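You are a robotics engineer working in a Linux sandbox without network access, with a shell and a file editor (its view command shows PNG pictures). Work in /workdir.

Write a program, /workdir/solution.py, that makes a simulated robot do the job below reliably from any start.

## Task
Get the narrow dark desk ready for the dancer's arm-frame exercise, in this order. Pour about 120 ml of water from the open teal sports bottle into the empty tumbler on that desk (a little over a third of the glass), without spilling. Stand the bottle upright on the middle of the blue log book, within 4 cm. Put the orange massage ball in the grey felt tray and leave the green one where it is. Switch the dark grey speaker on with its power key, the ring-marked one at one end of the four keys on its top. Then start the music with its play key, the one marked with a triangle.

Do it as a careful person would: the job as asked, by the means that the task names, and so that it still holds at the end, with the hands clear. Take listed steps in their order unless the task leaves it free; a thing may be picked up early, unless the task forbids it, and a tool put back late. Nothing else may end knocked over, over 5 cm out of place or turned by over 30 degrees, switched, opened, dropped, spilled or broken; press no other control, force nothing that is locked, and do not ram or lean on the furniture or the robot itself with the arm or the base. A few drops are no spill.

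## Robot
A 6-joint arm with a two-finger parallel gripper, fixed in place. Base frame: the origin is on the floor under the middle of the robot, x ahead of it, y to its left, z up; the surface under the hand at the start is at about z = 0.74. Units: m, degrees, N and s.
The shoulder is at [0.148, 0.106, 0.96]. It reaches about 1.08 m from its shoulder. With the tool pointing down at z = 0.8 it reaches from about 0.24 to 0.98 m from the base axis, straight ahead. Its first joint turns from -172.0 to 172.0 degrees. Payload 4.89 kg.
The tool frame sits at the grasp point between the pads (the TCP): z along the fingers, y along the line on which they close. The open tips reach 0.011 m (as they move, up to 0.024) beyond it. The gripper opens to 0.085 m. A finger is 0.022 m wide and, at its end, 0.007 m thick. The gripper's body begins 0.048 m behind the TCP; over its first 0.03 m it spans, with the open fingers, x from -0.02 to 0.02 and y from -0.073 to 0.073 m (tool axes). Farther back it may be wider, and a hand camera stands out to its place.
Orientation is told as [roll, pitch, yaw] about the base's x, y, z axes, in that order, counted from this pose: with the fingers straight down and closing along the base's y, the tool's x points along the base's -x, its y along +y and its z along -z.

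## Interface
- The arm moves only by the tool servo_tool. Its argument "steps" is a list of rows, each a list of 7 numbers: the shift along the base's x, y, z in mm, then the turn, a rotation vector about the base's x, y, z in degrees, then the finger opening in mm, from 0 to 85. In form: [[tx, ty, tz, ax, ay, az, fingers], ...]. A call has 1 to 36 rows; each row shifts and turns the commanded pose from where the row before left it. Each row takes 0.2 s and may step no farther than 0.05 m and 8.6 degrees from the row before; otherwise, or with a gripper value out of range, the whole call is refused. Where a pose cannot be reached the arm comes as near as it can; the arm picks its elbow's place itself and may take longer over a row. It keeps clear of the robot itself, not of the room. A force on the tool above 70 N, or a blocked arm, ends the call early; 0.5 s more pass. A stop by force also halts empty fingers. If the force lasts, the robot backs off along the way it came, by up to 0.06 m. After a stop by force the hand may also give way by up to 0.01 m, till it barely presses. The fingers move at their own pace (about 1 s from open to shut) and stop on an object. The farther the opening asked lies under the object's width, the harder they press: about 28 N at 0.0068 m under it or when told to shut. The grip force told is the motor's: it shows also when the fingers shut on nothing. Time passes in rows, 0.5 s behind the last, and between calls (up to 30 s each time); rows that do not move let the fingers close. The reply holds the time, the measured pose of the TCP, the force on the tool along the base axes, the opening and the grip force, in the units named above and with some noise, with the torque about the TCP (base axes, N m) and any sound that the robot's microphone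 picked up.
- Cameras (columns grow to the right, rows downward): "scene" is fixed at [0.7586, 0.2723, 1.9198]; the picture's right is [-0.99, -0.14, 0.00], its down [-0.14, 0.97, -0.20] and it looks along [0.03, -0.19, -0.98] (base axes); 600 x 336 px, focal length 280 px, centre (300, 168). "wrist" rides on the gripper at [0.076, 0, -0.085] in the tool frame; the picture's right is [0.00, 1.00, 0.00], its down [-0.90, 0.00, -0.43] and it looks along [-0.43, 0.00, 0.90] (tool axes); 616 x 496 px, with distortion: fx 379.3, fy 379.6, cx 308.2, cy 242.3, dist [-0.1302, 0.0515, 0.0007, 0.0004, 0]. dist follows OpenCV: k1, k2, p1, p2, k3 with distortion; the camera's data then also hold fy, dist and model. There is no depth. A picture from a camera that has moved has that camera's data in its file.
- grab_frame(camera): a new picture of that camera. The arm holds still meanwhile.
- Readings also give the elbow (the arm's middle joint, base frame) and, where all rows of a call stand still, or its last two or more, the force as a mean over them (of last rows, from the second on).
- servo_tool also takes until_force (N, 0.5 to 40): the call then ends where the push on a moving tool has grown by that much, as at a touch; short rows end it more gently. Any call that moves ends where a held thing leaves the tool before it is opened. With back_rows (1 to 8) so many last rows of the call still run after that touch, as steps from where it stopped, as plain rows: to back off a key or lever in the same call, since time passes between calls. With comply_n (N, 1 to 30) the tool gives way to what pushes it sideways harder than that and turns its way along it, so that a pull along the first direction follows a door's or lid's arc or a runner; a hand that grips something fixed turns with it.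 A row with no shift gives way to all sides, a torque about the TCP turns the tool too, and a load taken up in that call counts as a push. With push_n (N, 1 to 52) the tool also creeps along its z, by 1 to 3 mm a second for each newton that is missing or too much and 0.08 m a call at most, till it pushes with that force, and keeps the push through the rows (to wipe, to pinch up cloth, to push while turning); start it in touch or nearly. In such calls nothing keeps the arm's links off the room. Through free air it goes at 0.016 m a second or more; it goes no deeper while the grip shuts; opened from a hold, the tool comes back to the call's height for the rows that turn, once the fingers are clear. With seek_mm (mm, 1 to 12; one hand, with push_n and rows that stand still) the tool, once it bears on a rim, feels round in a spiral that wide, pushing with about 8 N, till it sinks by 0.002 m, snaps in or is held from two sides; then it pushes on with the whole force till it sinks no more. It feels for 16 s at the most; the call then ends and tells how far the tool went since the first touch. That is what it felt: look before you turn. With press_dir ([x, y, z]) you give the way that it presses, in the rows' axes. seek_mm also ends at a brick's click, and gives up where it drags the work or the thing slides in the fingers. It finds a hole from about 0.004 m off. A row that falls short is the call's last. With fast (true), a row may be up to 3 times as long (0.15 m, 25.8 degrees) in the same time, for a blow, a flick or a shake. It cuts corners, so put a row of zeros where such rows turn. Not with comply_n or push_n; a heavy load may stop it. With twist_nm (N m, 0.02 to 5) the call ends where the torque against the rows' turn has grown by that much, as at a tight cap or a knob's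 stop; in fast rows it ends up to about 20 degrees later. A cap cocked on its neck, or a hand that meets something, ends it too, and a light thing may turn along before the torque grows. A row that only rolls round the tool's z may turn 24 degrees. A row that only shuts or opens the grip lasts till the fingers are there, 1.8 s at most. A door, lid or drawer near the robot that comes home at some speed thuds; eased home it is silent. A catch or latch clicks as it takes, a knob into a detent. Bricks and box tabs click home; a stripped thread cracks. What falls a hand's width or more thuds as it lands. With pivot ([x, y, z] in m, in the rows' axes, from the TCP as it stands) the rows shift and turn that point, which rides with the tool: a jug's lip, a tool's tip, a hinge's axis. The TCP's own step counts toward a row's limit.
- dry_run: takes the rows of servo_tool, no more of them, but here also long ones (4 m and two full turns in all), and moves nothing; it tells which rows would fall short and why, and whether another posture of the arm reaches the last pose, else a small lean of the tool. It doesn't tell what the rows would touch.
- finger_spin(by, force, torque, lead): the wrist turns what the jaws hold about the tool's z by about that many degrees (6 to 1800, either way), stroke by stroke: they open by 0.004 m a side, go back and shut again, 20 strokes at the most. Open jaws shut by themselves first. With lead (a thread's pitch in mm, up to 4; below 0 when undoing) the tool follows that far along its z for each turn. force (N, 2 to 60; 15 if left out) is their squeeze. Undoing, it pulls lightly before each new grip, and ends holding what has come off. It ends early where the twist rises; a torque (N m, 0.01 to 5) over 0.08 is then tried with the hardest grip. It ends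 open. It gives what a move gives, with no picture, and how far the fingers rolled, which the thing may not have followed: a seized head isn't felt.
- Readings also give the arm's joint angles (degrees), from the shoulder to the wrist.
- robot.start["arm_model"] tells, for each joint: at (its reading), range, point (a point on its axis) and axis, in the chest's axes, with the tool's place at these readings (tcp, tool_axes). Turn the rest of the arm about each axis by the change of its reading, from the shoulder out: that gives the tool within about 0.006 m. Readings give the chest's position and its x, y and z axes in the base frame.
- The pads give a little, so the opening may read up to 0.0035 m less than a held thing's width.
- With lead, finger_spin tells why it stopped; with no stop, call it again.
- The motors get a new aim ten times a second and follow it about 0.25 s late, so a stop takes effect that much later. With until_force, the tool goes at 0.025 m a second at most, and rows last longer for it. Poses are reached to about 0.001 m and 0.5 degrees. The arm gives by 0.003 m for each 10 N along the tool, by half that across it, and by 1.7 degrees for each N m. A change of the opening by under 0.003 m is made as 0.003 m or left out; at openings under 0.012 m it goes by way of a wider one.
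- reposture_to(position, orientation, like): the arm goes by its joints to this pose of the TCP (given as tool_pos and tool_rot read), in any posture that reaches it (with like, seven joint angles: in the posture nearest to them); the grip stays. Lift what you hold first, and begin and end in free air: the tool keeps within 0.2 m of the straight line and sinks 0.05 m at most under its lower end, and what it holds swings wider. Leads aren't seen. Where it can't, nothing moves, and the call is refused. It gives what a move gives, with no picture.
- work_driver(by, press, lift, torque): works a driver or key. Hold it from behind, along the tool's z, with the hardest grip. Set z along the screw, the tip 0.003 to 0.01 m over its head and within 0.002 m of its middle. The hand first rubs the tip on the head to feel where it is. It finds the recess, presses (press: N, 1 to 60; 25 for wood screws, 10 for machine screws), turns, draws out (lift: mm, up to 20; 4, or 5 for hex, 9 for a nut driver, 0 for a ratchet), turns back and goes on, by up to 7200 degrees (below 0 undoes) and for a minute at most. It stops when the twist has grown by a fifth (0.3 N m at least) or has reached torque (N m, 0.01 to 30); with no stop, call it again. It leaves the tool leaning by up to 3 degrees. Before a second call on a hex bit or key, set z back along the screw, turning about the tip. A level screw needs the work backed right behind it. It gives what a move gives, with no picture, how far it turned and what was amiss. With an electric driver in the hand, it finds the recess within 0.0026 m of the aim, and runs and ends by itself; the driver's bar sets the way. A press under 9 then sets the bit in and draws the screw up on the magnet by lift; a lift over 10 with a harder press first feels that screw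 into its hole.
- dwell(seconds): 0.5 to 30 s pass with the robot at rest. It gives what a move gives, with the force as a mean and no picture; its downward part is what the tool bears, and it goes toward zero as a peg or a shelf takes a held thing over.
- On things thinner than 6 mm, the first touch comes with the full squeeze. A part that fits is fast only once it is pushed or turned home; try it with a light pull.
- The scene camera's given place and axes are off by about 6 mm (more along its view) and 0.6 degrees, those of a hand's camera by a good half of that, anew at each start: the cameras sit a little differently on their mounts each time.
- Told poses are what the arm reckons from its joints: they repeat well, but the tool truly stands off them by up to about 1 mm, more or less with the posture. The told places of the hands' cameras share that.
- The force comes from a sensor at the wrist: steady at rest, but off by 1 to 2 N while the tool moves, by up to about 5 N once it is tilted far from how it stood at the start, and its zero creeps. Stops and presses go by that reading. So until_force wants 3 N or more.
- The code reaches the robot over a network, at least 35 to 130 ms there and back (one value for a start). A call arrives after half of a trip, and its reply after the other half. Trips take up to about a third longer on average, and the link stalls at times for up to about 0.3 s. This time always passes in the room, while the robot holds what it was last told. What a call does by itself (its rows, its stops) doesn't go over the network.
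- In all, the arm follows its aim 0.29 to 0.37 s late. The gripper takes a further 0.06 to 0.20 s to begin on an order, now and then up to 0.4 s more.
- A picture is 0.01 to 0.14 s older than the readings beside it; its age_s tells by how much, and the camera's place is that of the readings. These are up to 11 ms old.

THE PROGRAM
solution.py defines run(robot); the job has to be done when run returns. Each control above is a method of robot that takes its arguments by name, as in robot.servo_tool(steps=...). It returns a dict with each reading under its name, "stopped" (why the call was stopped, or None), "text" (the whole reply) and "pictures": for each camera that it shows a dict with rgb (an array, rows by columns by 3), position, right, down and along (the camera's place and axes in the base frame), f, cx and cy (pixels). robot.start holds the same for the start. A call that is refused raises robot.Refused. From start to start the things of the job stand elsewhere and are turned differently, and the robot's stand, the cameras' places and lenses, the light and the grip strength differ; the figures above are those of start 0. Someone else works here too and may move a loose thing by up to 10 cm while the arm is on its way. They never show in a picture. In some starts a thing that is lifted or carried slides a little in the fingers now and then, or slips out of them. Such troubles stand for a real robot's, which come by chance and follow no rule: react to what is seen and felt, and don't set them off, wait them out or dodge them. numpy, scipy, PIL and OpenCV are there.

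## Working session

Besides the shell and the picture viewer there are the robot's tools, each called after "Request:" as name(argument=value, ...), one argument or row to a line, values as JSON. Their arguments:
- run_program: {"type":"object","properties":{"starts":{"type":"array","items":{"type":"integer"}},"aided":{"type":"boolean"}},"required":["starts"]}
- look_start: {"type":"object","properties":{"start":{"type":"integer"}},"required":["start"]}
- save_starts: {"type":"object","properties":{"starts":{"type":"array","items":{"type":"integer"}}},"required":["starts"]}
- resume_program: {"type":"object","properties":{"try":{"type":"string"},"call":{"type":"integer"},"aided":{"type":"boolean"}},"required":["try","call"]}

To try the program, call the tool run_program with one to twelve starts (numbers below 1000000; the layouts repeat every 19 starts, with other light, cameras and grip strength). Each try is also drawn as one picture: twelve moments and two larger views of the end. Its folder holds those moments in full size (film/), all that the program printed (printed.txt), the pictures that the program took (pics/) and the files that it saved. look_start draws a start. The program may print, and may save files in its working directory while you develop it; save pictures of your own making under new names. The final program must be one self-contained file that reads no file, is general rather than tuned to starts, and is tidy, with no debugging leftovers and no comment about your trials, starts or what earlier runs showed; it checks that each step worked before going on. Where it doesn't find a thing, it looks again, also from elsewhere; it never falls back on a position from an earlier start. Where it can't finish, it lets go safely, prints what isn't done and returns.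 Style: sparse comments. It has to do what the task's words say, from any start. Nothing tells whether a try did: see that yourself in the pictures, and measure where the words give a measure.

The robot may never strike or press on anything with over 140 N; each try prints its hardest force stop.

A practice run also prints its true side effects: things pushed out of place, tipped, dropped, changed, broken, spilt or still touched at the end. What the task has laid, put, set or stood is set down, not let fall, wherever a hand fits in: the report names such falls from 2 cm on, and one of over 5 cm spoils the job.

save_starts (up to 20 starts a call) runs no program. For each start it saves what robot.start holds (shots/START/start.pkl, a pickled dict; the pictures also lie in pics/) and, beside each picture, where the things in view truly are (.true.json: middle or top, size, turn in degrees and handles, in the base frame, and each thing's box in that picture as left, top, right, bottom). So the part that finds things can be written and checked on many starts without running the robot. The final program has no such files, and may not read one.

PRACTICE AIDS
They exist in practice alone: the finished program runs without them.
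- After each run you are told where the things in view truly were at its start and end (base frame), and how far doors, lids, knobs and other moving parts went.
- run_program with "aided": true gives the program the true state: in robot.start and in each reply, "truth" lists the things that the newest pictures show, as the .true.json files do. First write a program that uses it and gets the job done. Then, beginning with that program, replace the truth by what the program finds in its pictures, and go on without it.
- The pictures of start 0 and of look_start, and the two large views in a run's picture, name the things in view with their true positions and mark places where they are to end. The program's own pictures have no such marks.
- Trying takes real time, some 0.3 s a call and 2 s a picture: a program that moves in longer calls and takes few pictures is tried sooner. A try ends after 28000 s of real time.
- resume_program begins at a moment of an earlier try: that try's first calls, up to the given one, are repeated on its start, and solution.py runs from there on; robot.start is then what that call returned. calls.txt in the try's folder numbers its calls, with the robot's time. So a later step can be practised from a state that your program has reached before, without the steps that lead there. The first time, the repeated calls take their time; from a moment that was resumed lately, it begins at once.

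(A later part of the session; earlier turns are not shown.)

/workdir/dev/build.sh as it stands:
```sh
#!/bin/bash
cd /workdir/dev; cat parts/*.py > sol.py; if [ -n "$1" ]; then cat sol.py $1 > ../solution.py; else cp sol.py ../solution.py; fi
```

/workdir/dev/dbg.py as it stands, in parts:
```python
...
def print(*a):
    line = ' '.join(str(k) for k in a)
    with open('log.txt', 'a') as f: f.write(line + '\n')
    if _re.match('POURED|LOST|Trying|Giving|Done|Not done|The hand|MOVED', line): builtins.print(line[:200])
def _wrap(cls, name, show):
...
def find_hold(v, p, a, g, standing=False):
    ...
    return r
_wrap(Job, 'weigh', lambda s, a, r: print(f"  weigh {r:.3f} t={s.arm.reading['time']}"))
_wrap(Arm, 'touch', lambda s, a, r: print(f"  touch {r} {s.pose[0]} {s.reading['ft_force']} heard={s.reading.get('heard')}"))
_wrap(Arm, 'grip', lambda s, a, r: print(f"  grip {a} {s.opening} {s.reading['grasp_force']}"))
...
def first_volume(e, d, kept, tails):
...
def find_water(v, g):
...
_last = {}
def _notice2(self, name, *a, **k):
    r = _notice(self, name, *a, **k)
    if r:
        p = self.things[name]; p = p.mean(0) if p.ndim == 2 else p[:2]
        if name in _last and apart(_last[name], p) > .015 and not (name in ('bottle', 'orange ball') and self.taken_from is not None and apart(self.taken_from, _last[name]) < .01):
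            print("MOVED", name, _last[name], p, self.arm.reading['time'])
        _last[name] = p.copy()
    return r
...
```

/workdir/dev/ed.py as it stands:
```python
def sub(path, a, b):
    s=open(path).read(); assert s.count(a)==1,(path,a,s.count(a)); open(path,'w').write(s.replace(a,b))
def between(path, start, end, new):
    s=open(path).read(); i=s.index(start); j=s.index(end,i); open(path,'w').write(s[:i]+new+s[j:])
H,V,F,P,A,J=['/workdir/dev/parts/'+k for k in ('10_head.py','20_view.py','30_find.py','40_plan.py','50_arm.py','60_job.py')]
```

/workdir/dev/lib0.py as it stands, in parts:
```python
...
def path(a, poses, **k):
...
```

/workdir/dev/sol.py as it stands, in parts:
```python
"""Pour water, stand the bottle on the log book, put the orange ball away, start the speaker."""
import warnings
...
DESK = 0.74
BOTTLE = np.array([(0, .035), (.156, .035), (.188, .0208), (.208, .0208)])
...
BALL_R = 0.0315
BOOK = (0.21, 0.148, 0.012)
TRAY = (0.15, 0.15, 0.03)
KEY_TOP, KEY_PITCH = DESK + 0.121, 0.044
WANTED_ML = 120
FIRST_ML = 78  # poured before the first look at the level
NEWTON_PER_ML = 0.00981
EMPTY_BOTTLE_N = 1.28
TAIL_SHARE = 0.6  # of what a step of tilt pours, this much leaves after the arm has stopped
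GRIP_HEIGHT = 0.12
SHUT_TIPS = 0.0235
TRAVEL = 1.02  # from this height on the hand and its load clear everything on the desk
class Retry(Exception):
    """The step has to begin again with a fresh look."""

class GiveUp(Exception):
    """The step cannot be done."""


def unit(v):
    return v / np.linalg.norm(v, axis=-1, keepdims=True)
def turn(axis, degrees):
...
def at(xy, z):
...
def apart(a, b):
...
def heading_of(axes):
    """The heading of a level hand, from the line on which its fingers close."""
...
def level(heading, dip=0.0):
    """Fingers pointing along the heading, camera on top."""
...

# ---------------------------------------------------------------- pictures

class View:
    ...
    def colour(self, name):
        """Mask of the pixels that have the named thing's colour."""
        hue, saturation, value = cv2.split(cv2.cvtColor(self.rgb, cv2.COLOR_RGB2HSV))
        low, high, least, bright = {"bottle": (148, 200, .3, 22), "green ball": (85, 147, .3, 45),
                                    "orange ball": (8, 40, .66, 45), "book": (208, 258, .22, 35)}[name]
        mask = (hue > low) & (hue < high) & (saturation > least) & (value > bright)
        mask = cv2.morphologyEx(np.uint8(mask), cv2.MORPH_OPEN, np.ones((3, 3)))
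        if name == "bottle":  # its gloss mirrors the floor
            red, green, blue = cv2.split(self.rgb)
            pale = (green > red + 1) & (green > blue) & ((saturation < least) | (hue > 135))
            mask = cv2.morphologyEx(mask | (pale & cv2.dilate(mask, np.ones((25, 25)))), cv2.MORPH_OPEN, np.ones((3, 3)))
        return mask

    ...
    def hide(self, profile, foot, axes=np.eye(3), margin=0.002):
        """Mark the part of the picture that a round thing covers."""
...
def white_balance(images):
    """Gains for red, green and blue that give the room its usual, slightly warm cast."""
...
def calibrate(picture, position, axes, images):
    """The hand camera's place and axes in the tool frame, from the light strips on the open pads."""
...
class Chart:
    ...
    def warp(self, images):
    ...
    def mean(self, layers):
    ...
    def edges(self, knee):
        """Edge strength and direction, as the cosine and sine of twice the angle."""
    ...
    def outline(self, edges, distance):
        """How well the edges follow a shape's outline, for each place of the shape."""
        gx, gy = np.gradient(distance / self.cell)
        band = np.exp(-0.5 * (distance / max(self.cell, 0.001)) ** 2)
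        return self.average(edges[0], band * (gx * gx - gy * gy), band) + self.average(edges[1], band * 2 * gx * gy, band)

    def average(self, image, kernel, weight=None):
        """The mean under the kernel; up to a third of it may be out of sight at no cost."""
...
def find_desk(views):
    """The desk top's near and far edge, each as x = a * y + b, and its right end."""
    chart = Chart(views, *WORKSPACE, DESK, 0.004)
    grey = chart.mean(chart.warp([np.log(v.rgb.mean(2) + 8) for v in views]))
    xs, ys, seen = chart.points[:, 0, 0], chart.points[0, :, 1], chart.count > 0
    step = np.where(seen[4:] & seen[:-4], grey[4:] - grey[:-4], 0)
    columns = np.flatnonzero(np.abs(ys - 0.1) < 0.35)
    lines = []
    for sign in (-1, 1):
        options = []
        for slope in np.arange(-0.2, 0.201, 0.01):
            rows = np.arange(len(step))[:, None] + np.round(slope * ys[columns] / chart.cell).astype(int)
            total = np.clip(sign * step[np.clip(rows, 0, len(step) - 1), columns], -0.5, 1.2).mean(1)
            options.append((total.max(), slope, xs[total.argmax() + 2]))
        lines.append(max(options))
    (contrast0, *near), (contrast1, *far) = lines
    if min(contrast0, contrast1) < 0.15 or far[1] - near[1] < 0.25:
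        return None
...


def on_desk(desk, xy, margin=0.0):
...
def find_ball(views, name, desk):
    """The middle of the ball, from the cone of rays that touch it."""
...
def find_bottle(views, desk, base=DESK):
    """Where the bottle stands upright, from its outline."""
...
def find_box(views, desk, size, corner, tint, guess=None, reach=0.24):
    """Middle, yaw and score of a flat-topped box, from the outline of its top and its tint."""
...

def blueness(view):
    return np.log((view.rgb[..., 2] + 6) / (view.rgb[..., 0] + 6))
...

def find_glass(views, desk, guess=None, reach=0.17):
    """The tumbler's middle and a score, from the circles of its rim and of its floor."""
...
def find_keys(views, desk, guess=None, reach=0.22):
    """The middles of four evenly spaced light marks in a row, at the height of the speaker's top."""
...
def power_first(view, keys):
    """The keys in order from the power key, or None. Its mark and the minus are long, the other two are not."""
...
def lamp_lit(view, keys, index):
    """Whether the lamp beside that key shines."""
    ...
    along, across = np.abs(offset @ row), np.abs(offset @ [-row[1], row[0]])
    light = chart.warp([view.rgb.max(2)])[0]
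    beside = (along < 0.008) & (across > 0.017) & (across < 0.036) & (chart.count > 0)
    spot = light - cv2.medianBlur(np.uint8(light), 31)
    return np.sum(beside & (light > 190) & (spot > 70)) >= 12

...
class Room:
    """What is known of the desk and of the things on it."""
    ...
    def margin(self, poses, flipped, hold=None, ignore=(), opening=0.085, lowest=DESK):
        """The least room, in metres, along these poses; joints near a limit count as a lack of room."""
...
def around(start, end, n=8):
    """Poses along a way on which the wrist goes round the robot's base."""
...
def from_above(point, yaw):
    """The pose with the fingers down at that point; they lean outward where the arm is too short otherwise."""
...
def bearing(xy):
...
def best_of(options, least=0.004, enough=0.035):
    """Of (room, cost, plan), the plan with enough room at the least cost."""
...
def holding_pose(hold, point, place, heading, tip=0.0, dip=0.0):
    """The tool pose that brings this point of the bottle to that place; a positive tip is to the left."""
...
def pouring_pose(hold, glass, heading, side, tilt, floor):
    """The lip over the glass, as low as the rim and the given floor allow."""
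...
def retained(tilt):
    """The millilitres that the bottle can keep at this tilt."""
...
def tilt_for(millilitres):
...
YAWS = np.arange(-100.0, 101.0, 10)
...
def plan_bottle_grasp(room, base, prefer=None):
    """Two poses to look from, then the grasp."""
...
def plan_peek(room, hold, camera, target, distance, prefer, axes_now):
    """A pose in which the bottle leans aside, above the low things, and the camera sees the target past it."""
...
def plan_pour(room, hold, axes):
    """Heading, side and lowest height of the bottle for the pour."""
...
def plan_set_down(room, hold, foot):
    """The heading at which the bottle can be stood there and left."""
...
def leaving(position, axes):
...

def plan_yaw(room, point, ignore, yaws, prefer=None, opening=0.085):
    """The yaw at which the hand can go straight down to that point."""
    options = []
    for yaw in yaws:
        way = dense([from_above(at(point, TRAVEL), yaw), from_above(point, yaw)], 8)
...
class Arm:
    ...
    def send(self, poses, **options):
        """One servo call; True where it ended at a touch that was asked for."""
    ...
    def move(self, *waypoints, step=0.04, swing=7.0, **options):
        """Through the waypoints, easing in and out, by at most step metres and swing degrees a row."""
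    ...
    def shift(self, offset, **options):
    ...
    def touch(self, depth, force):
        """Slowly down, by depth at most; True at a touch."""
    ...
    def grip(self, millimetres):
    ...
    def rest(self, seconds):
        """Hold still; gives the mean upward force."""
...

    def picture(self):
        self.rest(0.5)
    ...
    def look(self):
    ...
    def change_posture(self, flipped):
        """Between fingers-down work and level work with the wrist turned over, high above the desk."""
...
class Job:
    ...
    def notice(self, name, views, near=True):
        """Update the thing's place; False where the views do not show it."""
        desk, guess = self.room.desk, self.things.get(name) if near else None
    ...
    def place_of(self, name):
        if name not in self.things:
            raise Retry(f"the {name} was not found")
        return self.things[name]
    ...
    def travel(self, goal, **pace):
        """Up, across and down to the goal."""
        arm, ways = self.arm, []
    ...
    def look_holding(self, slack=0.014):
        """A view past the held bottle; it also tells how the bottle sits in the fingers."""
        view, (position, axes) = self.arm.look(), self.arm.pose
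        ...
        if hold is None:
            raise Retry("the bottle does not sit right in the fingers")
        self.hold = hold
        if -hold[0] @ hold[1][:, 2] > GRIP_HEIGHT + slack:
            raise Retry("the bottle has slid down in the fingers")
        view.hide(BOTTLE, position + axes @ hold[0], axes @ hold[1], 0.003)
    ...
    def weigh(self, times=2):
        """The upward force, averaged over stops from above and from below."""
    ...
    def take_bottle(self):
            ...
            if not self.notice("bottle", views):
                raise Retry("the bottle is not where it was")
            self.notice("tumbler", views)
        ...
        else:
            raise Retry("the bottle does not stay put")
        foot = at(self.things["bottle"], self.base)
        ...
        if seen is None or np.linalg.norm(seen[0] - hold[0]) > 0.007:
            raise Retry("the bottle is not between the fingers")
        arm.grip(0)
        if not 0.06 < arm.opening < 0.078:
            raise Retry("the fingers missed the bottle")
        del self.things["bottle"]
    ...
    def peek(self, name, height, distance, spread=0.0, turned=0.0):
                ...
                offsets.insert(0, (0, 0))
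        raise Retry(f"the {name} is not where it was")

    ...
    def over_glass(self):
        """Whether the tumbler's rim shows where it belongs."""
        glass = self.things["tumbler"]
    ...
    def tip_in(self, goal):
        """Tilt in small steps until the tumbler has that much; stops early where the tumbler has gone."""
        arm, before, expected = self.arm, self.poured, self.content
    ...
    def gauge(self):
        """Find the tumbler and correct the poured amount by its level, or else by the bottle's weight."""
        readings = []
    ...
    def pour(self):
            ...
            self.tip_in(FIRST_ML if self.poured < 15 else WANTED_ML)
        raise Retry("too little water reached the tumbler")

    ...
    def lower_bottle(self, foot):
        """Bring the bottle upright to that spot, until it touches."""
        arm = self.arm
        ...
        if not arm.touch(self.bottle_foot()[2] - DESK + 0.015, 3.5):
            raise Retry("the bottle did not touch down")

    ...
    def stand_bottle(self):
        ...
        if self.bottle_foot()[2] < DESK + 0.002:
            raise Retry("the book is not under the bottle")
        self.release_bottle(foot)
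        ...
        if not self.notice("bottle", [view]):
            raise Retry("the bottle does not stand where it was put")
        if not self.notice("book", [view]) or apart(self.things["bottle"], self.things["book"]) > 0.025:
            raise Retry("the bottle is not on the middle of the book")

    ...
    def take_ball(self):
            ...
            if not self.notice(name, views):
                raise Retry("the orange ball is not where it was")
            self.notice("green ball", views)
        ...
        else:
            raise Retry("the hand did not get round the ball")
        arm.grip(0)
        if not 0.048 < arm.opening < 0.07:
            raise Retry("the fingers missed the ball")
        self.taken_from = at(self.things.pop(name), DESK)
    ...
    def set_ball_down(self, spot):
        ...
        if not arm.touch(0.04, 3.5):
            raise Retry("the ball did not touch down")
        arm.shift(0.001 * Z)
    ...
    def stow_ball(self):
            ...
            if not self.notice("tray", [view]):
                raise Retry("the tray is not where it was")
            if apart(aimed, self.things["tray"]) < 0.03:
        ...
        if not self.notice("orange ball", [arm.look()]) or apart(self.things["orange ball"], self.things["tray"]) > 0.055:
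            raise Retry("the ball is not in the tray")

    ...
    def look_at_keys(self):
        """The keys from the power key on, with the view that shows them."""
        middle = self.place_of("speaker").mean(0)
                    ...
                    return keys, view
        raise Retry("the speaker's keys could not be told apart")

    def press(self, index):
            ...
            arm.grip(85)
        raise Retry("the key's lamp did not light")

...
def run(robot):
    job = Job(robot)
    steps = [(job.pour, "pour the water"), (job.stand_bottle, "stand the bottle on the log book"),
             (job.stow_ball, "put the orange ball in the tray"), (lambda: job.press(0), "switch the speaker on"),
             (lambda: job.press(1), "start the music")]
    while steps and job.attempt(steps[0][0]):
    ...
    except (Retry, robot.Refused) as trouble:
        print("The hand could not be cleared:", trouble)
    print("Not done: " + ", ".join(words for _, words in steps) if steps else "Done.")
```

```bash
cd /workdir/dev; cat > parts/60_job.py <<'E'
# ---------------------------------------------------------------- the job

THINGS = ("speaker", "bottle", "orange ball", "green ball", "book", "tray", "tumbler")
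SURVEYS = ([(.53, -.3, 1.25), (.53, .05, 1.25), (.53, .4, 1.25)],
           [(.58, .5, 1.12), (.66, .2, 1.12), (.66, -.1, 1.12), (.6, -.4, 1.12)],
           [(.4, -.4, 1.12), (.42, -.1, 1.12), (.42, .2, 1.12), (.4, .5, 1.12)])
GENTLY = {"step": 0.022, "swing": 4.5}


class Job:
    def __init__(self, robot):
        self.arm, self.room = Arm(robot), Room()
        self.first = robot.start["pictures"]["wrist"], self.arm.pose
        self.things = self.room.things
        self.held = self.taken_from = None
        self.hold = self.first_hold = None  # the bottle's foot and axes in the tool frame
        self.base = DESK  # the height of what the bottle stands on
        self.bare = self.lifted = None  # the force on the empty hand, and the pose for weighing
        self.poured, self.content, self.doubt = 0.0, None, 25.0  # millilitres
        self.ball_taken = False

    # -- looking

    def notice(self, name, views, near=True):
        """Update the thing's place; False where the views do not show it."""
        desk, guess = self.room.desk, self.things.get(name) if near else None
        if name == "bottle":
            place = find_bottle(views, desk, self.base)
        elif name.endswith("ball"):
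            place = find_ball(views, name, desk)
        elif name == "speaker":
            place = find_keys(views, desk, None if guess is None else guess.mean(0))
        else:
            for view in views:
                for key in self.things.get("speaker", ()):
                    view.hide([(0, 0.048), (KEY_TOP - DESK, 0.048)], at(key, DESK))
                if "bottle" in self.things:
                    view.hide(BOTTLE, at(self.things["bottle"], self.base))
            if name == "tumbler":
                (score, place), least = find_glass(views, desk, guess), 0.6
            elif name == "book":
                (score, place), least = find_box(views, desk, BOOK, 0.002, bluish, guess), 0.8
            else:
                (score, place), least = find_box(views, desk, TRAY, 0.02, greyish, guess), 1.1
            place = place if score > least else None
        if place is not None:
            self.things[name] = place
        return place is not None

    def survey(self):
        """Look over the whole desk, and again from other places while something is missing."""
        arm, shots, missing = self.arm, [], THINGS
        arm.change_posture(False)
        self.things.clear()
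        for spots in SURVEYS:
            for spot in sorted(spots, key=lambda s: s[1], reverse=bool(arm.aim[0][1] > 0.05)):
                self.travel(from_above(np.array(spot), 0))
                shots.append(arm.picture())
            if not arm.calibrated:
                (picture, pose), images = self.first, [shot[0]["rgb"] for shot in shots]
                arm.mount, arm.calibrated = calibrate(picture, *pose, [picture["rgb"], *images])
                arm.balance = white_balance(images)
            views = [arm.view(*shot) for shot in shots]
            self.room.desk = self.room.desk or find_desk(views)
            if self.room.desk and arm.calibrated:
                missing = [name for name in missing if not self.notice(name, views, near=False)]
                if not missing:
                    break

    def place_of(self, name):
        if name not in self.things:
            raise Retry(f"the {name} was not found")
        return self.things[name]

    # -- moving

    def travel(self, goal, **pace):
        """Up, across and down to the goal."""
        arm, ways = self.arm, []
        for height in (TRAVEL, TRAVEL + 0.06, TRAVEL + 0.12):
            up, over = [self.raised(pose, height) for pose in (arm.aim, goal)]
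            across = [up, *around(up, over)]
            room = self.room.margin(across, arm.flipped, self.hold) if self.room.desk else 1
            ways.append((room, 0.1 * height, across))
        arm.move(*best_of(ways, -0.01, 0.025), goal, **pace)

    def raised(self, pose, height):
        position, axes = pose
        if position[2] >= height:
            return pose
        if self.arm.flipped:
            return at(position, height), axes
        return from_above(at(position, height), np.degrees(np.arctan2(-axes[0, 1], axes[1, 1])))

    # -- holding the bottle

    def take_bottle(self):
        arm, heading, stage = self.arm, None, 0
        self.place_of("bottle")
        arm.change_posture(True)
        for _ in range(7):
            aimed = self.things["bottle"]
            heading, way = plan_bottle_grasp(self.room, self.base, heading)
            if stage == 0:
                self.travel(way[0])
            else:
                arm.move(way[1], step=0.025)
                self.bare = arm.weigh()
            views = [arm.look()]
            if not self.notice("bottle", views):
                raise Retry("the bottle is not where it was")
            self.notice("tumbler", views)
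            stage = stage + 1 if apart(aimed, self.things["bottle"]) < (0.03, 0.012)[stage] else 0
            if stage == 2:
                break
        else:
            raise Retry("the bottle does not stay put")
        foot = at(self.things["bottle"], self.base)
        arm.move((foot + GRIP_HEIGHT * Z, way[2][1]), step=0.02)
        view, (position, axes) = arm.look(), arm.pose
        hold = axes.T @ (foot - position), axes.T @ turn(Z, heading)
        seen = find_hold(view, position, axes, hold, standing=True)
        if seen is None or np.linalg.norm(seen[0] - hold[0]) > 0.007:
            raise Retry("the bottle is not between the fingers")
        arm.grip(0)
        if not 0.06 < arm.opening < 0.078:
            raise Retry("the fingers missed the bottle")
        del self.things["bottle"]
        self.held, self.taken_from, arm.gripping = "bottle", foot, True
        self.hold = self.first_hold = (seen[0] * [1, 0, 1], hold[1])
        arm.shift(0.045 * Z, step=0.015)
        self.lifted = arm.aim
        self.look_holding()

    def look_holding(self, slack=0.014):
        """A view past the held bottle; it also tells how the bottle sits in the fingers."""
        view, (position, axes) = self.arm.look(), self.arm.pose
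        hold = find_hold(view, position, axes, self.first_hold)
        if hold is None:
            raise Retry("the bottle does not sit right in the fingers")
        self.hold = hold
        if -hold[0] @ hold[1][:, 2] > GRIP_HEIGHT + slack:
            raise Retry("the bottle has slid down in the fingers")
        view.hide(BOTTLE, self.bottle_foot(), axes @ hold[1], 0.003)
        return view

    def bottle_foot(self):
        position, axes = self.arm.pose
        return position + axes @ self.hold[0]

    def tilt(self):
        return float(np.degrees(np.arccos(min((self.arm.pose[1] @ self.hold[1])[2, 2], 1))))

    def peek(self, name, distance, spots, turned=0.0):
        """Look at these spots of the thing past the held bottle, and round about if it is not there."""
        offsets = [(0, 0), (0, .08), (0, -.08), (.08, 0), (-.08, 0)]
        for _ in range(8):
            middle, views = at(self.place_of(name)[:2] + offsets[0], DESK), []
            for spot in spots:
                self.travel(plan_peek(self.room, self.hold, self.arm.mount[0], middle + spot, distance,
                                      bearing(middle) + turned, self.arm.aim[1]), **GENTLY)
                views.append(self.look_holding())
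            if not self.notice(name, views):
                offsets.pop(0)
                if not offsets:
                    break
            elif apart(self.things[name], middle) < 0.025:
                return views[-1]
            else:
                offsets.insert(0, (0, 0))
        raise Retry(f"the {name} is not where it was")

    def lower_bottle(self, foot):
        """Bring the bottle upright to that spot, until it touches."""
        arm = self.arm
        if apart(self.bottle_foot(), foot) > 0.03 or self.tilt() > 15:
            heading = plan_set_down(self.room, self.hold, foot)
            self.travel(holding_pose(self.hold, np.zeros(3), foot + 0.08 * Z, heading), **GENTLY)
        with suppress(Retry):
            self.look_holding(slack=0.1)
            arm.move(holding_pose(self.hold, np.zeros(3), foot + 0.012 * Z, heading_of(arm.aim[1])), step=0.012)
        if not arm.touch(self.bottle_foot()[2] - DESK + 0.015, 3.5):
            raise Retry("the bottle did not touch down")

    def release_bottle(self, foot):
        self.arm.grip(85)
        self.held, self.hold, self.base = None, None, foot[2]
        self.things["bottle"] = foot[:2]
        self.arm.move(*leaving(*self.arm.aim), step=0.025)

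    # -- pouring

    def weigh_water(self):
        if self.arm.aim is not self.lifted:
            self.travel((self.lifted[0] + 0.08 * Z, self.lifted[1]), **GENTLY)
        return (self.bare - self.arm.weigh() - EMPTY_BOTTLE_N) / NEWTON_PER_ML

    def gauge(self):
        """Find the tumbler and correct the poured amount by its level, or else by the bottle's weight."""
        readings = []
        for turned in (0, 35, -35):
            seen = find_water(self.peek("tumbler", 0.3, [0.045 * Z], turned), self.things["tumbler"])
            if self.poured < TRICKLE_ML:
                return
            if seen is not None:
                if abs(seen - self.poured) < self.doubt + 10 or any(abs(seen - other) < 8 for other in readings):
                    self.poured, self.doubt = seen, 2
                    return
                readings.append(seen)
        left, self.doubt = self.weigh_water(), 5
        if abs(left - self.content) > 55:
            self.poured, self.content, self.doubt = max(self.poured + self.content - left, 0), left, 25
        self.peek("tumbler", 0.3, [0.045 * Z])

    def over_glass(self):
        """Whether the tumbler's rim shows where it belongs."""
        glass = self.things["tumbler"]
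        for _ in range(2):
            score, place = find_glass([self.look_holding()], self.room.desk, glass, 0.06)
            if score > 0.15 and apart(place, glass) < 0.011:
                return True
        return False

    def tip_in(self, goal):
        """Tilt in small steps until the tumbler has that much; stops early where the tumbler has gone."""
        arm, before, expected = self.arm, self.poured, self.content
        heading, side, floor = plan_pour(self.room, self.hold, arm.aim[1])

        def tipped(tilt):
            return pouring_pose(self.hold, self.things["tumbler"], heading, side, tilt, floor)
        keep, kept, tails = expected + 10 + 2 * self.doubt, [], []
        first = tilt_for(keep + 20)
        ready = min(first, 62)
        self.travel(tipped(35), **GENTLY)
        try:
            self.look_holding()
            arm.move(*map(tipped, np.linspace(35, ready, 6)), step=0.012, swing=2.5)
            if not self.over_glass():
                return
            arm.move(*map(tipped, np.linspace(ready, first, 6)), step=0.008, swing=1.5)
            while self.poured < goal - 4 and keep > 20 and self.over_glass():
                arm.send([tipped(tilt_for(keep))])
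                early = arm.rest(0.5)
                arm.rest(1.0)
                tails.append(arm.rest(1.5) - early)
                kept.append(retained(self.tilt()))
                volume = first_volume(expected, self.doubt, kept, np.array(tails))
                self.content = min(volume, *kept)
                self.poured = before + volume - self.content
                missing = goal - self.poured
                keep -= missing / np.ceil(max(missing / 22, 1))
            arm.rest(1.5)
        finally:
            arm.move(*map(tipped, np.linspace(self.tilt(), 35, 10)), step=0.015, swing=3.5)

    # -- the ball

    def take_ball(self):
        arm, name = self.arm, "orange ball"
        arm.change_posture(False)
        yaw, stage = None, 0
        for _ in range(9):
            aimed = self.things[name]
            grasp = at(aimed, DESK + BALL_R + 0.004)
            yaw = plan_yaw(self.room, grasp, [name], yaw)
            pose = from_above(grasp + (0.2, 0.07, 0)[stage] * Z, yaw)
            if stage == 0:
                self.travel(pose)
            else:
                arm.move(pose, step=0.03)
            views = [arm.look()]
            if not self.notice(name, views):
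                raise Retry("the orange ball is not where it was")
            self.notice("green ball", views)
            off = apart(aimed, self.things[name])
            if stage == 2 and off < 0.006:
                break
            stage = 0 if off > (0.04, 0.015, 0.008)[stage] else min(stage + 1, 2)
        else:
            raise Retry("the hand did not get round the ball")
        arm.grip(0)
        if not 0.048 < arm.opening < 0.07:
            raise Retry("the fingers missed the ball")
        self.taken_from = at(self.things.pop(name), DESK)
        self.held, arm.gripping = name, True

    def set_ball_down(self, spot):
        arm = self.arm
        centre = spot + BALL_R * Z
        yaw = plan_yaw(self.room, centre, ["tray"])
        self.travel(from_above(centre + 0.03 * Z, yaw))
        if not arm.touch(0.045, 3.5):
            raise Retry("the ball did not touch down")
        arm.shift(0.001 * Z)
        arm.grip(85)
        self.held = None
        arm.move(from_above(centre + 0.16 * Z, yaw), step=0.03)

    def ball_in_tray(self):
        tray = self.place_of("tray")
        offset = (self.place_of("orange ball") - tray[:2]) @ turn(Z, tray[2])[:2, :2]
        return np.abs(offset).max() < TRAY[0] / 2 - 0.025

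    # -- the speaker

    def look_at_keys(self):
        """The keys from the power key on, with the view that shows them."""
        middle = at(self.place_of("speaker").mean(0), KEY_TOP)
        for offset, yaw in (((0, 0, .075), -20), ((-.02, 0, .1), 0), ((0, .02, .06), -35), ((-.03, -.02, .075), 0)):
            pose = from_above(middle + offset, yaw)
            if apart(pose[0], self.arm.aim[0]) < 0.12:
                self.arm.move(pose)
            else:
                self.travel(pose)
            view = self.arm.look()
            if self.notice("speaker", [view]):
                keys = power_first(view, self.things["speaker"])
                if keys is not None:
                    return keys, view
        raise Retry("the speaker's keys could not be told apart")

    def tap(self, key, force):
        arm = self.arm
        yaw = plan_yaw(self.room, key + 0.02 * Z, ["speaker"], opening=0)
        axes = from_above(key + 0.025 * Z, yaw)[1]
        touching = key - SHUT_TIPS * axes[:, 2]
        arm.grip(0)
        arm.move((touching + 0.025 * Z, axes), (touching + 0.007 * Z, axes), step=0.02)
        arm.touch(0.014, force)
        arm.shift(0.04 * Z, step=0.02)
        arm.grip(85)

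    # -- the steps

    def pour(self):
        self.place_of("tumbler")
        if self.held != "bottle":
            self.take_bottle()
        if self.content is None:
            self.content = self.weigh_water()
        for _ in range(7):
            self.gauge()
            if self.poured > WANTED_ML - 11:
                print(f"The tumbler holds {self.poured:.0f} ml.")
                return
            self.tip_in(FIRST_ML if self.poured < TRICKLE_ML else WANTED_ML)
        raise Retry("too little water reached the tumbler")

    def stand_bottle(self):
        along = 0.045 * turn(Z, self.place_of("book")[2]) @ X
        if self.held != "bottle":
            self.take_bottle()
        self.peek("book", 0.43, [-along, along])  # no single view past the bottle shows both ends
        foot = at(self.things["book"], DESK + BOOK[2])
        self.lower_bottle(foot)
        if self.bottle_foot()[2] < DESK + BOOK[2] / 2:
            raise Retry("the book is not under the bottle")
        self.release_bottle(foot)
        position, axes = self.arm.aim
        self.arm.move((position + 0.03 * Z, level(heading_of(axes), 30)))
        views = [self.arm.look()]
        if not self.notice("bottle", views):
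            raise Retry("the bottle does not stand where it was put")
        if not self.notice("book", views) or apart(self.things["bottle"], self.things["book"]) > 0.025:
            raise Retry("the bottle is not on the middle of the book")

    def stow_ball(self):
        if self.ball_in_tray():
            return
        self.take_ball()
        for _ in range(3):
            aimed = self.things["tray"]
            self.travel(from_above(at(aimed[:2] - (0.06, 0), TRAVEL), 0))
            view = self.arm.look()
            view.clear[cv2.dilate(view.colour("orange ball"), np.ones((9, 9))) > 0] = 0
            if not self.notice("tray", [view]):
                raise Retry("the tray is not where it was")
            if apart(aimed, self.things["tray"]) < 0.03:
                break
        self.set_ball_down(at(self.things["tray"], DESK + 0.006))
        views = [self.arm.look()]
        if not (self.notice("orange ball", views) and self.notice("tray", views) and self.ball_in_tray()):
            raise Retry("the ball is not in the tray")

    def press(self, index):
        """Press that key until its lamp shines."""
        self.arm.change_posture(False)
        keys, view = self.look_at_keys()
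        for force in (5, 7, 10):
            if not lamp_lit(view, keys, index):
                self.tap(at(keys[index], KEY_TOP), force)
                keys, view = self.look_at_keys()
        if not lamp_lit(view, keys, index):
            raise Retry("the key's lamp did not light")

    # -- when something goes wrong

    def clear_hand(self):
        """Put back what the hand holds, open it and raise it."""
        arm = self.arm
        if self.held == "bottle" and arm.opening > 0.035:
            self.lower_bottle(self.taken_from)
            self.release_bottle(self.taken_from)
        elif self.held and arm.opening > 0.035:
            self.set_ball_down(self.taken_from)
        self.held = self.hold = None
        arm.grip(85)
        if arm.flipped and arm.aim[0][2] < TRAVEL:
            arm.move(*leaving(*arm.aim), step=0.025)
        arm.move(self.raised(arm.aim, TRAVEL))

    def attempt(self, step):
        for again in range(8):
            try:
                if again:
                    self.clear_hand()
                if again or not self.things:
                    self.survey()
                step()
                return True
            except (Retry, self.arm.robot.Refused) as trouble:
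                print("Trouble:", trouble)
        return False


def run(robot):
    job = Job(robot)
    steps = [(job.pour, "pour the water"), (job.stand_bottle, "stand the bottle on the log book"),
             (job.stow_ball, "put the orange ball in the tray"), (lambda: job.press(0), "switch the speaker on"),
             (lambda: job.press(1), "start the music")]
    while steps and job.attempt(steps[0][0]):
        steps.pop(0)
    try:
        job.clear_hand()
    except (Retry, robot.Refused) as trouble:
        print("The hand could not be cleared:", trouble)
    print("Not done: " + ", ".join(words for _, words in steps) if steps else "Done.")
E
python3 - <<'E'
from ed import *
sub(J,'        self.ball_taken = False\n','')
sub(H,'''

class GiveUp(Exception):
    """The step cannot be done."""
''','')
sub(H,'FIRST_ML = 78  # poured before the first look at the level\n','FIRST_ML = 78  # poured before the first look at the level\nTRICKLE_ML = 15  # too little to show a level\n')
sub(A,'    def picture(self):','''    def weigh(self):
        """The upward force, averaged over stops from above and from below."""
        forces = []
        for way in (1, -1) * 2:
            self.shift(0.008 * way * Z)
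            forces.append(self.rest(0.5))
        return np.mean(forces)

    def picture(self):''')
between(F,'def blueness','def find_glass','''def bluish(view):
    return view.colour("book")


def greyish(view):
    """High on the cool grey of felt and plastic, low on the warm desk and on the book."""
    blue = np.log((view.rgb[..., 2] + 6) / (view.rgb[..., 0] + 6))
    blue -= np.median(blue[view.clear > 0])
    return np.clip((blue - 0.08) / 0.12, 0, 1) * (blue < 0.75)


''')
sub(F,'each as x = a * y + b, and its right end."""','each as x = a * y + b, or None."""')
sub(F,'''    light = chart.warp([view.rgb.max(2)])[0]
''','''    light = np.minimum(chart.warp([view.rgb.max(2)])[0], 255)
''')
sub(F,'(light > 190) & (spot > 70)','(spot > 85)')
sub(P,'def plan_yaw(room, point, ignore, yaws, prefer=None','def plan_yaw(room, point, ignore, prefer=None')
sub(P,'for yaw in yaws:','for yaw in YAWS:')
sub(V,'''            mask = cv2.morphologyEx(mask | (pale & cv2.dilate(mask, np.ones((25, 25)))), cv2.MORPH_OPEN, np.ones((3, 3)))
''','''            mask |= pale & cv2.dilate(mask, np.ones((25, 25)))
            mask = cv2.morphologyEx(mask, cv2.MORPH_OPEN, np.ones((3, 3)))
''')
sub(V,'''        return self.average(edges[0], band * (gx * gx - gy * gy), band) + self.average(edges[1], band * 2 * gx * gy, band)
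''','''        return sum(self.average(e, band * k, band) for e, k in zip(edges, (gx * gx - gy * gy, 2 * gx * gy)))
''')
sub('dbg.py',"_wrap(Job, 'weigh', lambda s, a, r: print(f\"  weigh {r:.3f} t={s.arm.reading['time']}\"))\n","")
sub('dbg.py',"POURED|LOST|Trying|Giving|","FAKE|Trouble|The tumbler|")
E
cat dbg.py > dbg3.py; cat >> dbg3.py <<'E'
# fake moves: corrupt the first survey's result
_survey = Job.survey
def _survey2(self):
    _survey(self)
    if hasattr(self, '_faked'): return
    self._faked = True
    rng = np.random.default_rng(int(abs(self.things['bottle'][1]) * 1e6))
    for name in ('bottle', 'tumbler', 'book', 'orange ball', 'tray'):
        for _ in range(200):
            a = rng.uniform(0, 6.28); p = self.things[name][:2] + .095 * np.array([np.cos(a), np.sin(a)])
            R = dict(book=.11, tray=.09, speaker=.11)
            if on_desk(self.room.desk, p, .04) and all(apart(p, q.mean(0) if q.ndim == 2 else q) > R.get(name, .04) + R.get(k, .04) for k, q in self.things.items() if k != name):
                self.things[name] = np.r_[p, self.things[name][2:]]; _last.pop(name); print('fake', name, p); break
Job.survey = _survey2
E
./build.sh dbg3.py; awk 'length>120{print FILENAME": "FNR}' parts/*.py; python3 -c "
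import sys; sys.path.insert(0,'/workdir'); import solution"
```

```text
(no output)
```

Request:
run_program(
  starts=[1001,1002,1003,1004,1006,1008],
)

```text
start 1001: the program ran to its end; ended at 349 s after 234 calls; force stops 0; side effects: none; picture: runs/014_start1001/film.png
truly, at the start (base frame, m): sports bottle middle [0.803, 0.11, 0.844], turned 88.0 degrees; tumbler middle [0.605, 0.145, 0.786], turned -118.0 degrees; practice log book middle [0.859, 0.326, 0.746], turned -93.0 degrees; massage ball middle [0.671, -0.003, 0.771], turned 154.0 degrees; felt tray middle [0.869, -0.046, 0.755], turned 49.0 degrees; speaker power key middle [0.897, -0.257, 0.859], slid to -0.0 (shut 0.0, open 0.002); speaker play key middle [0.87, -0.291, 0.859], slid to -0.0 (shut 0.0, open 0.002); massage ball middle [0.62, -0.212, 0.771], turned 180.0 degrees; speaker volume up key middle [0.816, -0.361, 0.859], slid to -0.0 (shut 0.0, open 0.002); speaker volume down key middle [0.843, -0.326, 0.859], slid to -0.0 (shut 0.0, open 0.002)
truly, at the end (base frame, m): sports bottle middle [0.86, 0.327, 0.856], turned 73.0 degrees; tumbler middle [0.605, 0.145, 0.786], turned -118.0 degrees; practice log book middle [0.859, 0.326, 0.746], turned -93.0 degrees; massage ball middle [0.868, -0.045, 0.776], turned 164.0 degrees; felt tray middle [0.869, -0.046, 0.755], turned 49.0 degrees; speaker power key middle [0.897, -0.257, 0.859], slid to -0.0 (shut 0.0, open 0.002); speaker play key middle [0.87, -0.291, 0.859], slid to -0.0 (shut 0.0, open 0.002); speaker volume down key middle [0.843, -0.326, 0.859], slid to -0.0 (shut 0.0, open 0.002); speaker volume up key middle [0.816, -0.361, 0.859], slid to -0.0 (shut 0.0, open 0.002); portable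 speaker middle [0.846, -0.301, 0.799], turned -128.0 degrees; massage ball middle [0.62, -0.212, 0.771], turned 180.0 degrees
truly, parts that move: speaker power key slides from 0 (shut) to 2 (open) mm: -0 at the start, -0 to 1.2 on the way, -0 at the end; speaker play key slides from 0 (shut) to 2 (open) mm: -0 at the start, -0 to 1.2 on the way, -0 at the end; speaker volume up key slides from 0 (shut) to 2 (open) mm: -0 at the start, -0 to -0 on the way, -0 at the end; speaker volume down key slides from 0 (shut) to 2 (open) mm: -0 at the start, -0 to -0 on the way, -0 at the end; desk drawer slides from 0 (shut) to 300 (open) mm: 0 at the start, 0 to 0 on the way, 0 at the end
The tumbler holds 125 ml.
Done.

start 1002: the program ran to its end; ended at 379 s after 243 calls; force stops 0; side effects: none; picture: runs/014_start1002/film.png
truly, at the start (base frame, m): sports bottle middle [0.567, 0.292, 0.844], turned 108.0 degrees; tumbler middle [0.59, 0.187, 0.786], turned -172.0 degrees; practice log book middle [0.832, 0.238, 0.746], turned 80.0 degrees; massage ball middle [0.578, 0.079, 0.771], turned 14.0 degrees; felt tray middle [0.815, 0.003, 0.755], turned -19.0 degrees; massage ball middle [0.62, -0.248, 0.771], turned 180.0 degrees
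truly, at the end (base frame, m): sports bottle middle [0.832, 0.237, 0.856], turned 107.0 degrees; tumbler middle [0.59, 0.187, 0.786], turned -172.0 degrees; practice log book middle [0.832, 0.238, 0.746], turned 80.0 degrees; massage ball middle [0.812, 0.004, 0.776], turned -86.0 degrees; felt tray middle [0.815, 0.003, 0.755], turned -19.0 degrees; speaker power key middle [0.897, -0.257, 0.859], slid to -0.0 (shut 0.0, open 0.002); speaker play key middle [0.87, -0.291, 0.859], slid to -0.0 (shut 0.0, open 0.002); speaker volume down key middle [0.843, -0.326, 0.859], slid to -0.0 (shut 0.0, open 0.002); speaker volume up key middle [0.816, -0.361, 0.859], slid to -0.0 (shut 0.0, open 0.002); portable speaker middle [0.846, -0.301, 0.799], turned -128.0 degrees; massage ball middle [0.62, -0.248, 0.771], turned 180.0 degrees
truly, parts that move: speaker power key slides from 0 (shut) to 2 (open) mm: -0 at the start, -0 to 1.3 on the way, -0 at the end; speaker play key slides from 0 (shut) to 2 (open) mm: -0 at the start, -0 to 1.2 on the way, -0 at the end; desk drawer slides from 0 (shut) to 300 (open) mm: 0 at the start, 0 to 0 on the way, 0 at the end; speaker volume down key slides from 0 (shut) to 2 (open) mm: -0 at the start, -0 to -0 on the way, -0 at the end; speaker volume up key slides from 0 (shut) to 2 (open) mm: -0 at the start, -0 to -0 on the way, -0 at the end
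The tumbler holds 121 ml.
MOVED tray [0.8117 0.0037] [0.8157 0.1957] 312.1
Trouble: the ball is not in the tray
MOVED tray [0.8157 0.1957] [0.813 0.004] 330.0
Done.

start 1003: the program ran to its end; ended at 369 s after 252 calls; force stops 0; side effects: none; picture: runs/014_start1003/film.png
truly, at the start (base frame, m): sports bottle middle [0.535, 0.48, 0.844], turned 180.0 degrees; tumbler middle [0.534, 0.075, 0.786], turned -120.0 degrees; practice log book middle [0.755, 0.274, 0.746], turned -163.0 degrees; massage ball middle [0.651, -0.123, 0.771], turned -88.0 degrees; felt tray middle [0.788, 0.05, 0.755], turned -116.0 degrees; sports bottle cap middle [0.55, 0.38, 0.748], turned 180.0 degrees
truly, at the end (base frame, m): sports bottle middle [0.754, 0.274, 0.856], turned 180.0 degrees; tumbler middle [0.534, 0.075, 0.786], turned -120.0 degrees; practice log book middle [0.755, 0.274, 0.746], turned -163.0 degrees; massage ball middle [0.786, 0.051, 0.776], turned -148.0 degrees; felt tray middle [0.788, 0.05, 0.755], turned -116.0 degrees; speaker power key middle [0.797, -0.256, 0.859], slid to -0.0 (shut 0.0, open 0.002); speaker play key middle [0.77, -0.291, 0.859], slid to -0.0 (shut 0.0, open 0.002); speaker volume down key middle [0.743, -0.326, 0.859], slid to -0.0 (shut 0.0, open 0.002); speaker volume up key middle [0.716, -0.36, 0.859], slid to -0.0 (shut 0.0, open 0.002); portable speaker middle [0.746, -0.301, 0.799], turned -128.0 degrees; massage ball middle [0.52, -0.236, 0.771], turned 180.0 degrees
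truly, parts that move: speaker power key slides from 0 (shut) to 2 (open) mm: -0 at the start, -0 to 1.3 on the way, -0 at the end; speaker play key slides from 0 (shut) to 2 (open) mm: -0 at the start, -0 to 1.3 on the way, -0 at the end; speaker volume up key slides from 0 (shut) to 2 (open) mm: -0 at the start, -0 to -0 on the way, -0 at the end; speaker volume down key slides from 0 (shut) to 2 (open) mm: -0 at the start, -0 to -0 on the way, -0 at the end; desk drawer slides from 0 (shut) to 300 (open) mm: 0 at the start, 0 to 0 on the way, 0 at the end
The tumbler holds 131 ml.
Done.

start 1004: the program ran to its end; ended at 338 s after 223 calls; force stops 0; side effects: none; picture: runs/014_start1004/film.png
truly, at the start (base frame, m): sports bottle middle [0.682, 0.512, 0.844], turned -98.0 degrees; tumbler middle [0.592, 0.094, 0.786], turned -18.0 degrees; practice log book middle [0.852, 0.341, 0.746], turned 104.0 degrees; massage ball middle [0.608, -0.143, 0.771], turned -128.0 degrees; felt tray middle [0.824, 0.093, 0.755], turned -68.0 degrees; sports bottle cap middle [0.65, 0.38, 0.748], turned 180.0 degrees; desk drawer middle [0.676, 0.199, 0.673], slid to 0.0 (shut 0.0, open 0.3)
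truly, at the end (base frame, m): sports bottle middle [0.851, 0.338, 0.856], turned -120.0 degrees; tumbler middle [0.592, 0.094, 0.786], turned -18.0 degrees; practice log book middle [0.852, 0.341, 0.746], turned 104.0 degrees; massage ball middle [0.823, 0.093, 0.776], turned -58.0 degrees; felt tray middle [0.824, 0.093, 0.755], turned -68.0 degrees; speaker power key middle [0.897, -0.257, 0.859], slid to -0.0 (shut 0.0, open 0.002); speaker play key middle [0.87, -0.291, 0.859], slid to -0.0 (shut 0.0, open 0.002); speaker volume down key middle [0.843, -0.326, 0.859], slid to -0.0 (shut 0.0, open 0.002); speaker volume up key middle [0.816, -0.361, 0.859], slid to -0.0 (shut 0.0, open 0.002); portable speaker middle [0.846, -0.301, 0.799], turned -128.0 degrees; massage ball middle [0.62, -0.237, 0.771], turned 180.0 degrees
truly, parts that move: desk drawer slides from 0 (shut) to 300 (open) mm: 0 at the start, 0 to 0 on the way, 0 at the end; speaker play key slides from 0 (shut) to 2 (open) mm: -0 at the start, -0 to 1.4 on the way, -0 at the end; speaker power key slides from 0 (shut) to 2 (open) mm: -0 at the start, -0 to 1.3 on the way, -0 at the end; speaker volume up key slides from 0 (shut) to 2 (open) mm: -0 at the start, -0 to -0 on the way, -0 at the end; speaker volume down key slides from 0 (shut) to 2 (open) mm: -0 at the start, -0 to -0 on the way, -0 at the end
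The tumbler holds 130 ml.
Done.

start 1006: the program ran to its end; ended at 440 s after 283 calls; force stops 0; side effects: none; picture: runs/014_start1006/film.png
truly, at the start (base frame, m): sports bottle middle [0.748, 0.217, 0.844], turned 86.0 degrees; tumbler middle [0.585, 0.203, 0.786], turned -74.0 degrees; practice log book middle [0.804, 0.394, 0.746], turned 91.0 degrees; massage ball middle [0.677, -0.298, 0.771], turned 91.0 degrees; felt tray middle [0.672, -0.017, 0.755], turned 151.0 degrees
truly, at the end (base frame, m): sports bottle middle [0.805, 0.394, 0.856], turned 135.0 degrees; tumbler middle [0.585, 0.203, 0.786], turned -73.0 degrees; practice log book middle [0.804, 0.394, 0.746], turned 91.0 degrees; massage ball middle [0.672, -0.018, 0.776], turned 121.0 degrees; felt tray middle [0.672, -0.017, 0.755], turned 151.0 degrees; speaker power key middle [0.897, -0.206, 0.859], slid to -0.0 (shut 0.0, open 0.002); speaker play key middle [0.87, -0.241, 0.859], slid to -0.0 (shut 0.0, open 0.002); speaker volume down key middle [0.843, -0.276, 0.859], slid to -0.0 (shut 0.0, open 0.002); speaker volume up key middle [0.816, -0.31, 0.859], slid to -0.0 (shut 0.0, open 0.002); portable speaker middle [0.846, -0.251, 0.799], turned -128.0 degrees; massage ball middle [0.62, -0.199, 0.771], turned 180.0 degrees
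truly, parts that move: speaker power key slides from 0 (shut) to 2 (open) mm: -0 at the start, -0 to 1.2 on the way, -0 at the end; speaker play key slides from 0 (shut) to 2 (open) mm: -0 at the start, -0 to 1.3 on the way, -0 at the end; desk drawer slides from 0 (shut) to 300 (open) mm: 0 at the start, 0 to 0 on the way, 0 at the end; speaker volume up key slides from 0 (shut) to 2 (open) mm: -0 at the start, -0 to -0 on the way, -0 at the end; speaker volume down key slides from 0 (shut) to 2 (open) mm: -0 at the start, -0 to -0 on the way, -0 at the end
The tumbler holds 114 ml.
Trouble: the bottle has slid down in the fingers
Done.

start 1008: the program ran to its end; ended at 367 s after 240 calls; force stops 0; side effects: none; picture: runs/014_start1008/film.png
truly, at the start (base frame, m): sports bottle middle [0.674, 0.434, 0.844], turned -148.0 degrees; tumbler middle [0.573, 0.065, 0.786], turned 146.0 degrees; practice log book middle [0.827, 0.201, 0.746], turned -36.0 degrees; massage ball middle [0.597, -0.121, 0.771], turned 117.0 degrees; felt tray middle [0.81, -0.086, 0.755], turned -174.0 degrees; sports bottle cap middle [0.6, 0.33, 0.748], turned 180.0 degrees
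truly, at the end (base frame, m): sports bottle middle [0.826, 0.202, 0.856], turned -178.0 degrees; tumbler middle [0.573, 0.065, 0.786], turned 146.0 degrees; practice log book middle [0.827, 0.201, 0.746], turned -36.0 degrees; massage ball middle [0.809, -0.084, 0.776], turned 137.0 degrees; felt tray middle [0.81, -0.086, 0.755], turned -174.0 degrees; speaker power key middle [0.847, -0.306, 0.859], slid to -0.0 (shut 0.0, open 0.002); speaker play key middle [0.82, -0.341, 0.859], slid to -0.0 (shut 0.0, open 0.002); speaker volume down key middle [0.793, -0.376, 0.859], slid to -0.0 (shut 0.0, open 0.002); speaker volume up key middle [0.766, -0.41, 0.859], slid to -0.0 (shut 0.0, open 0.002); portable speaker middle [0.796, -0.351, 0.799], turned -128.0 degrees; massage ball middle [0.57, -0.308, 0.771], turned 180.0 degrees
truly, parts that move: speaker power key slides from 0 (shut) to 2 (open) mm: -0 at the start, -0 to 1.3 on the way, -0 at the end; speaker play key slides from 0 (shut) to 2 (open) mm: -0 at the start, -0 to 1.3 on the way, -0 at the end; desk drawer slides from 0 (shut) to 300 (open) mm: 0 at the start, 0 to 0 on the way, 0 at the end; speaker volume down key slides from 0 (shut) to 2 (open) mm: -0 at the start, -0 to -0 on the way, -0 at the end; speaker volume up key slides from 0 (shut) to 2 (open) mm: -0 at the start, -0 to -0 on the way, -0 at the end
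The tumbler holds 120 ml.
Done.
```

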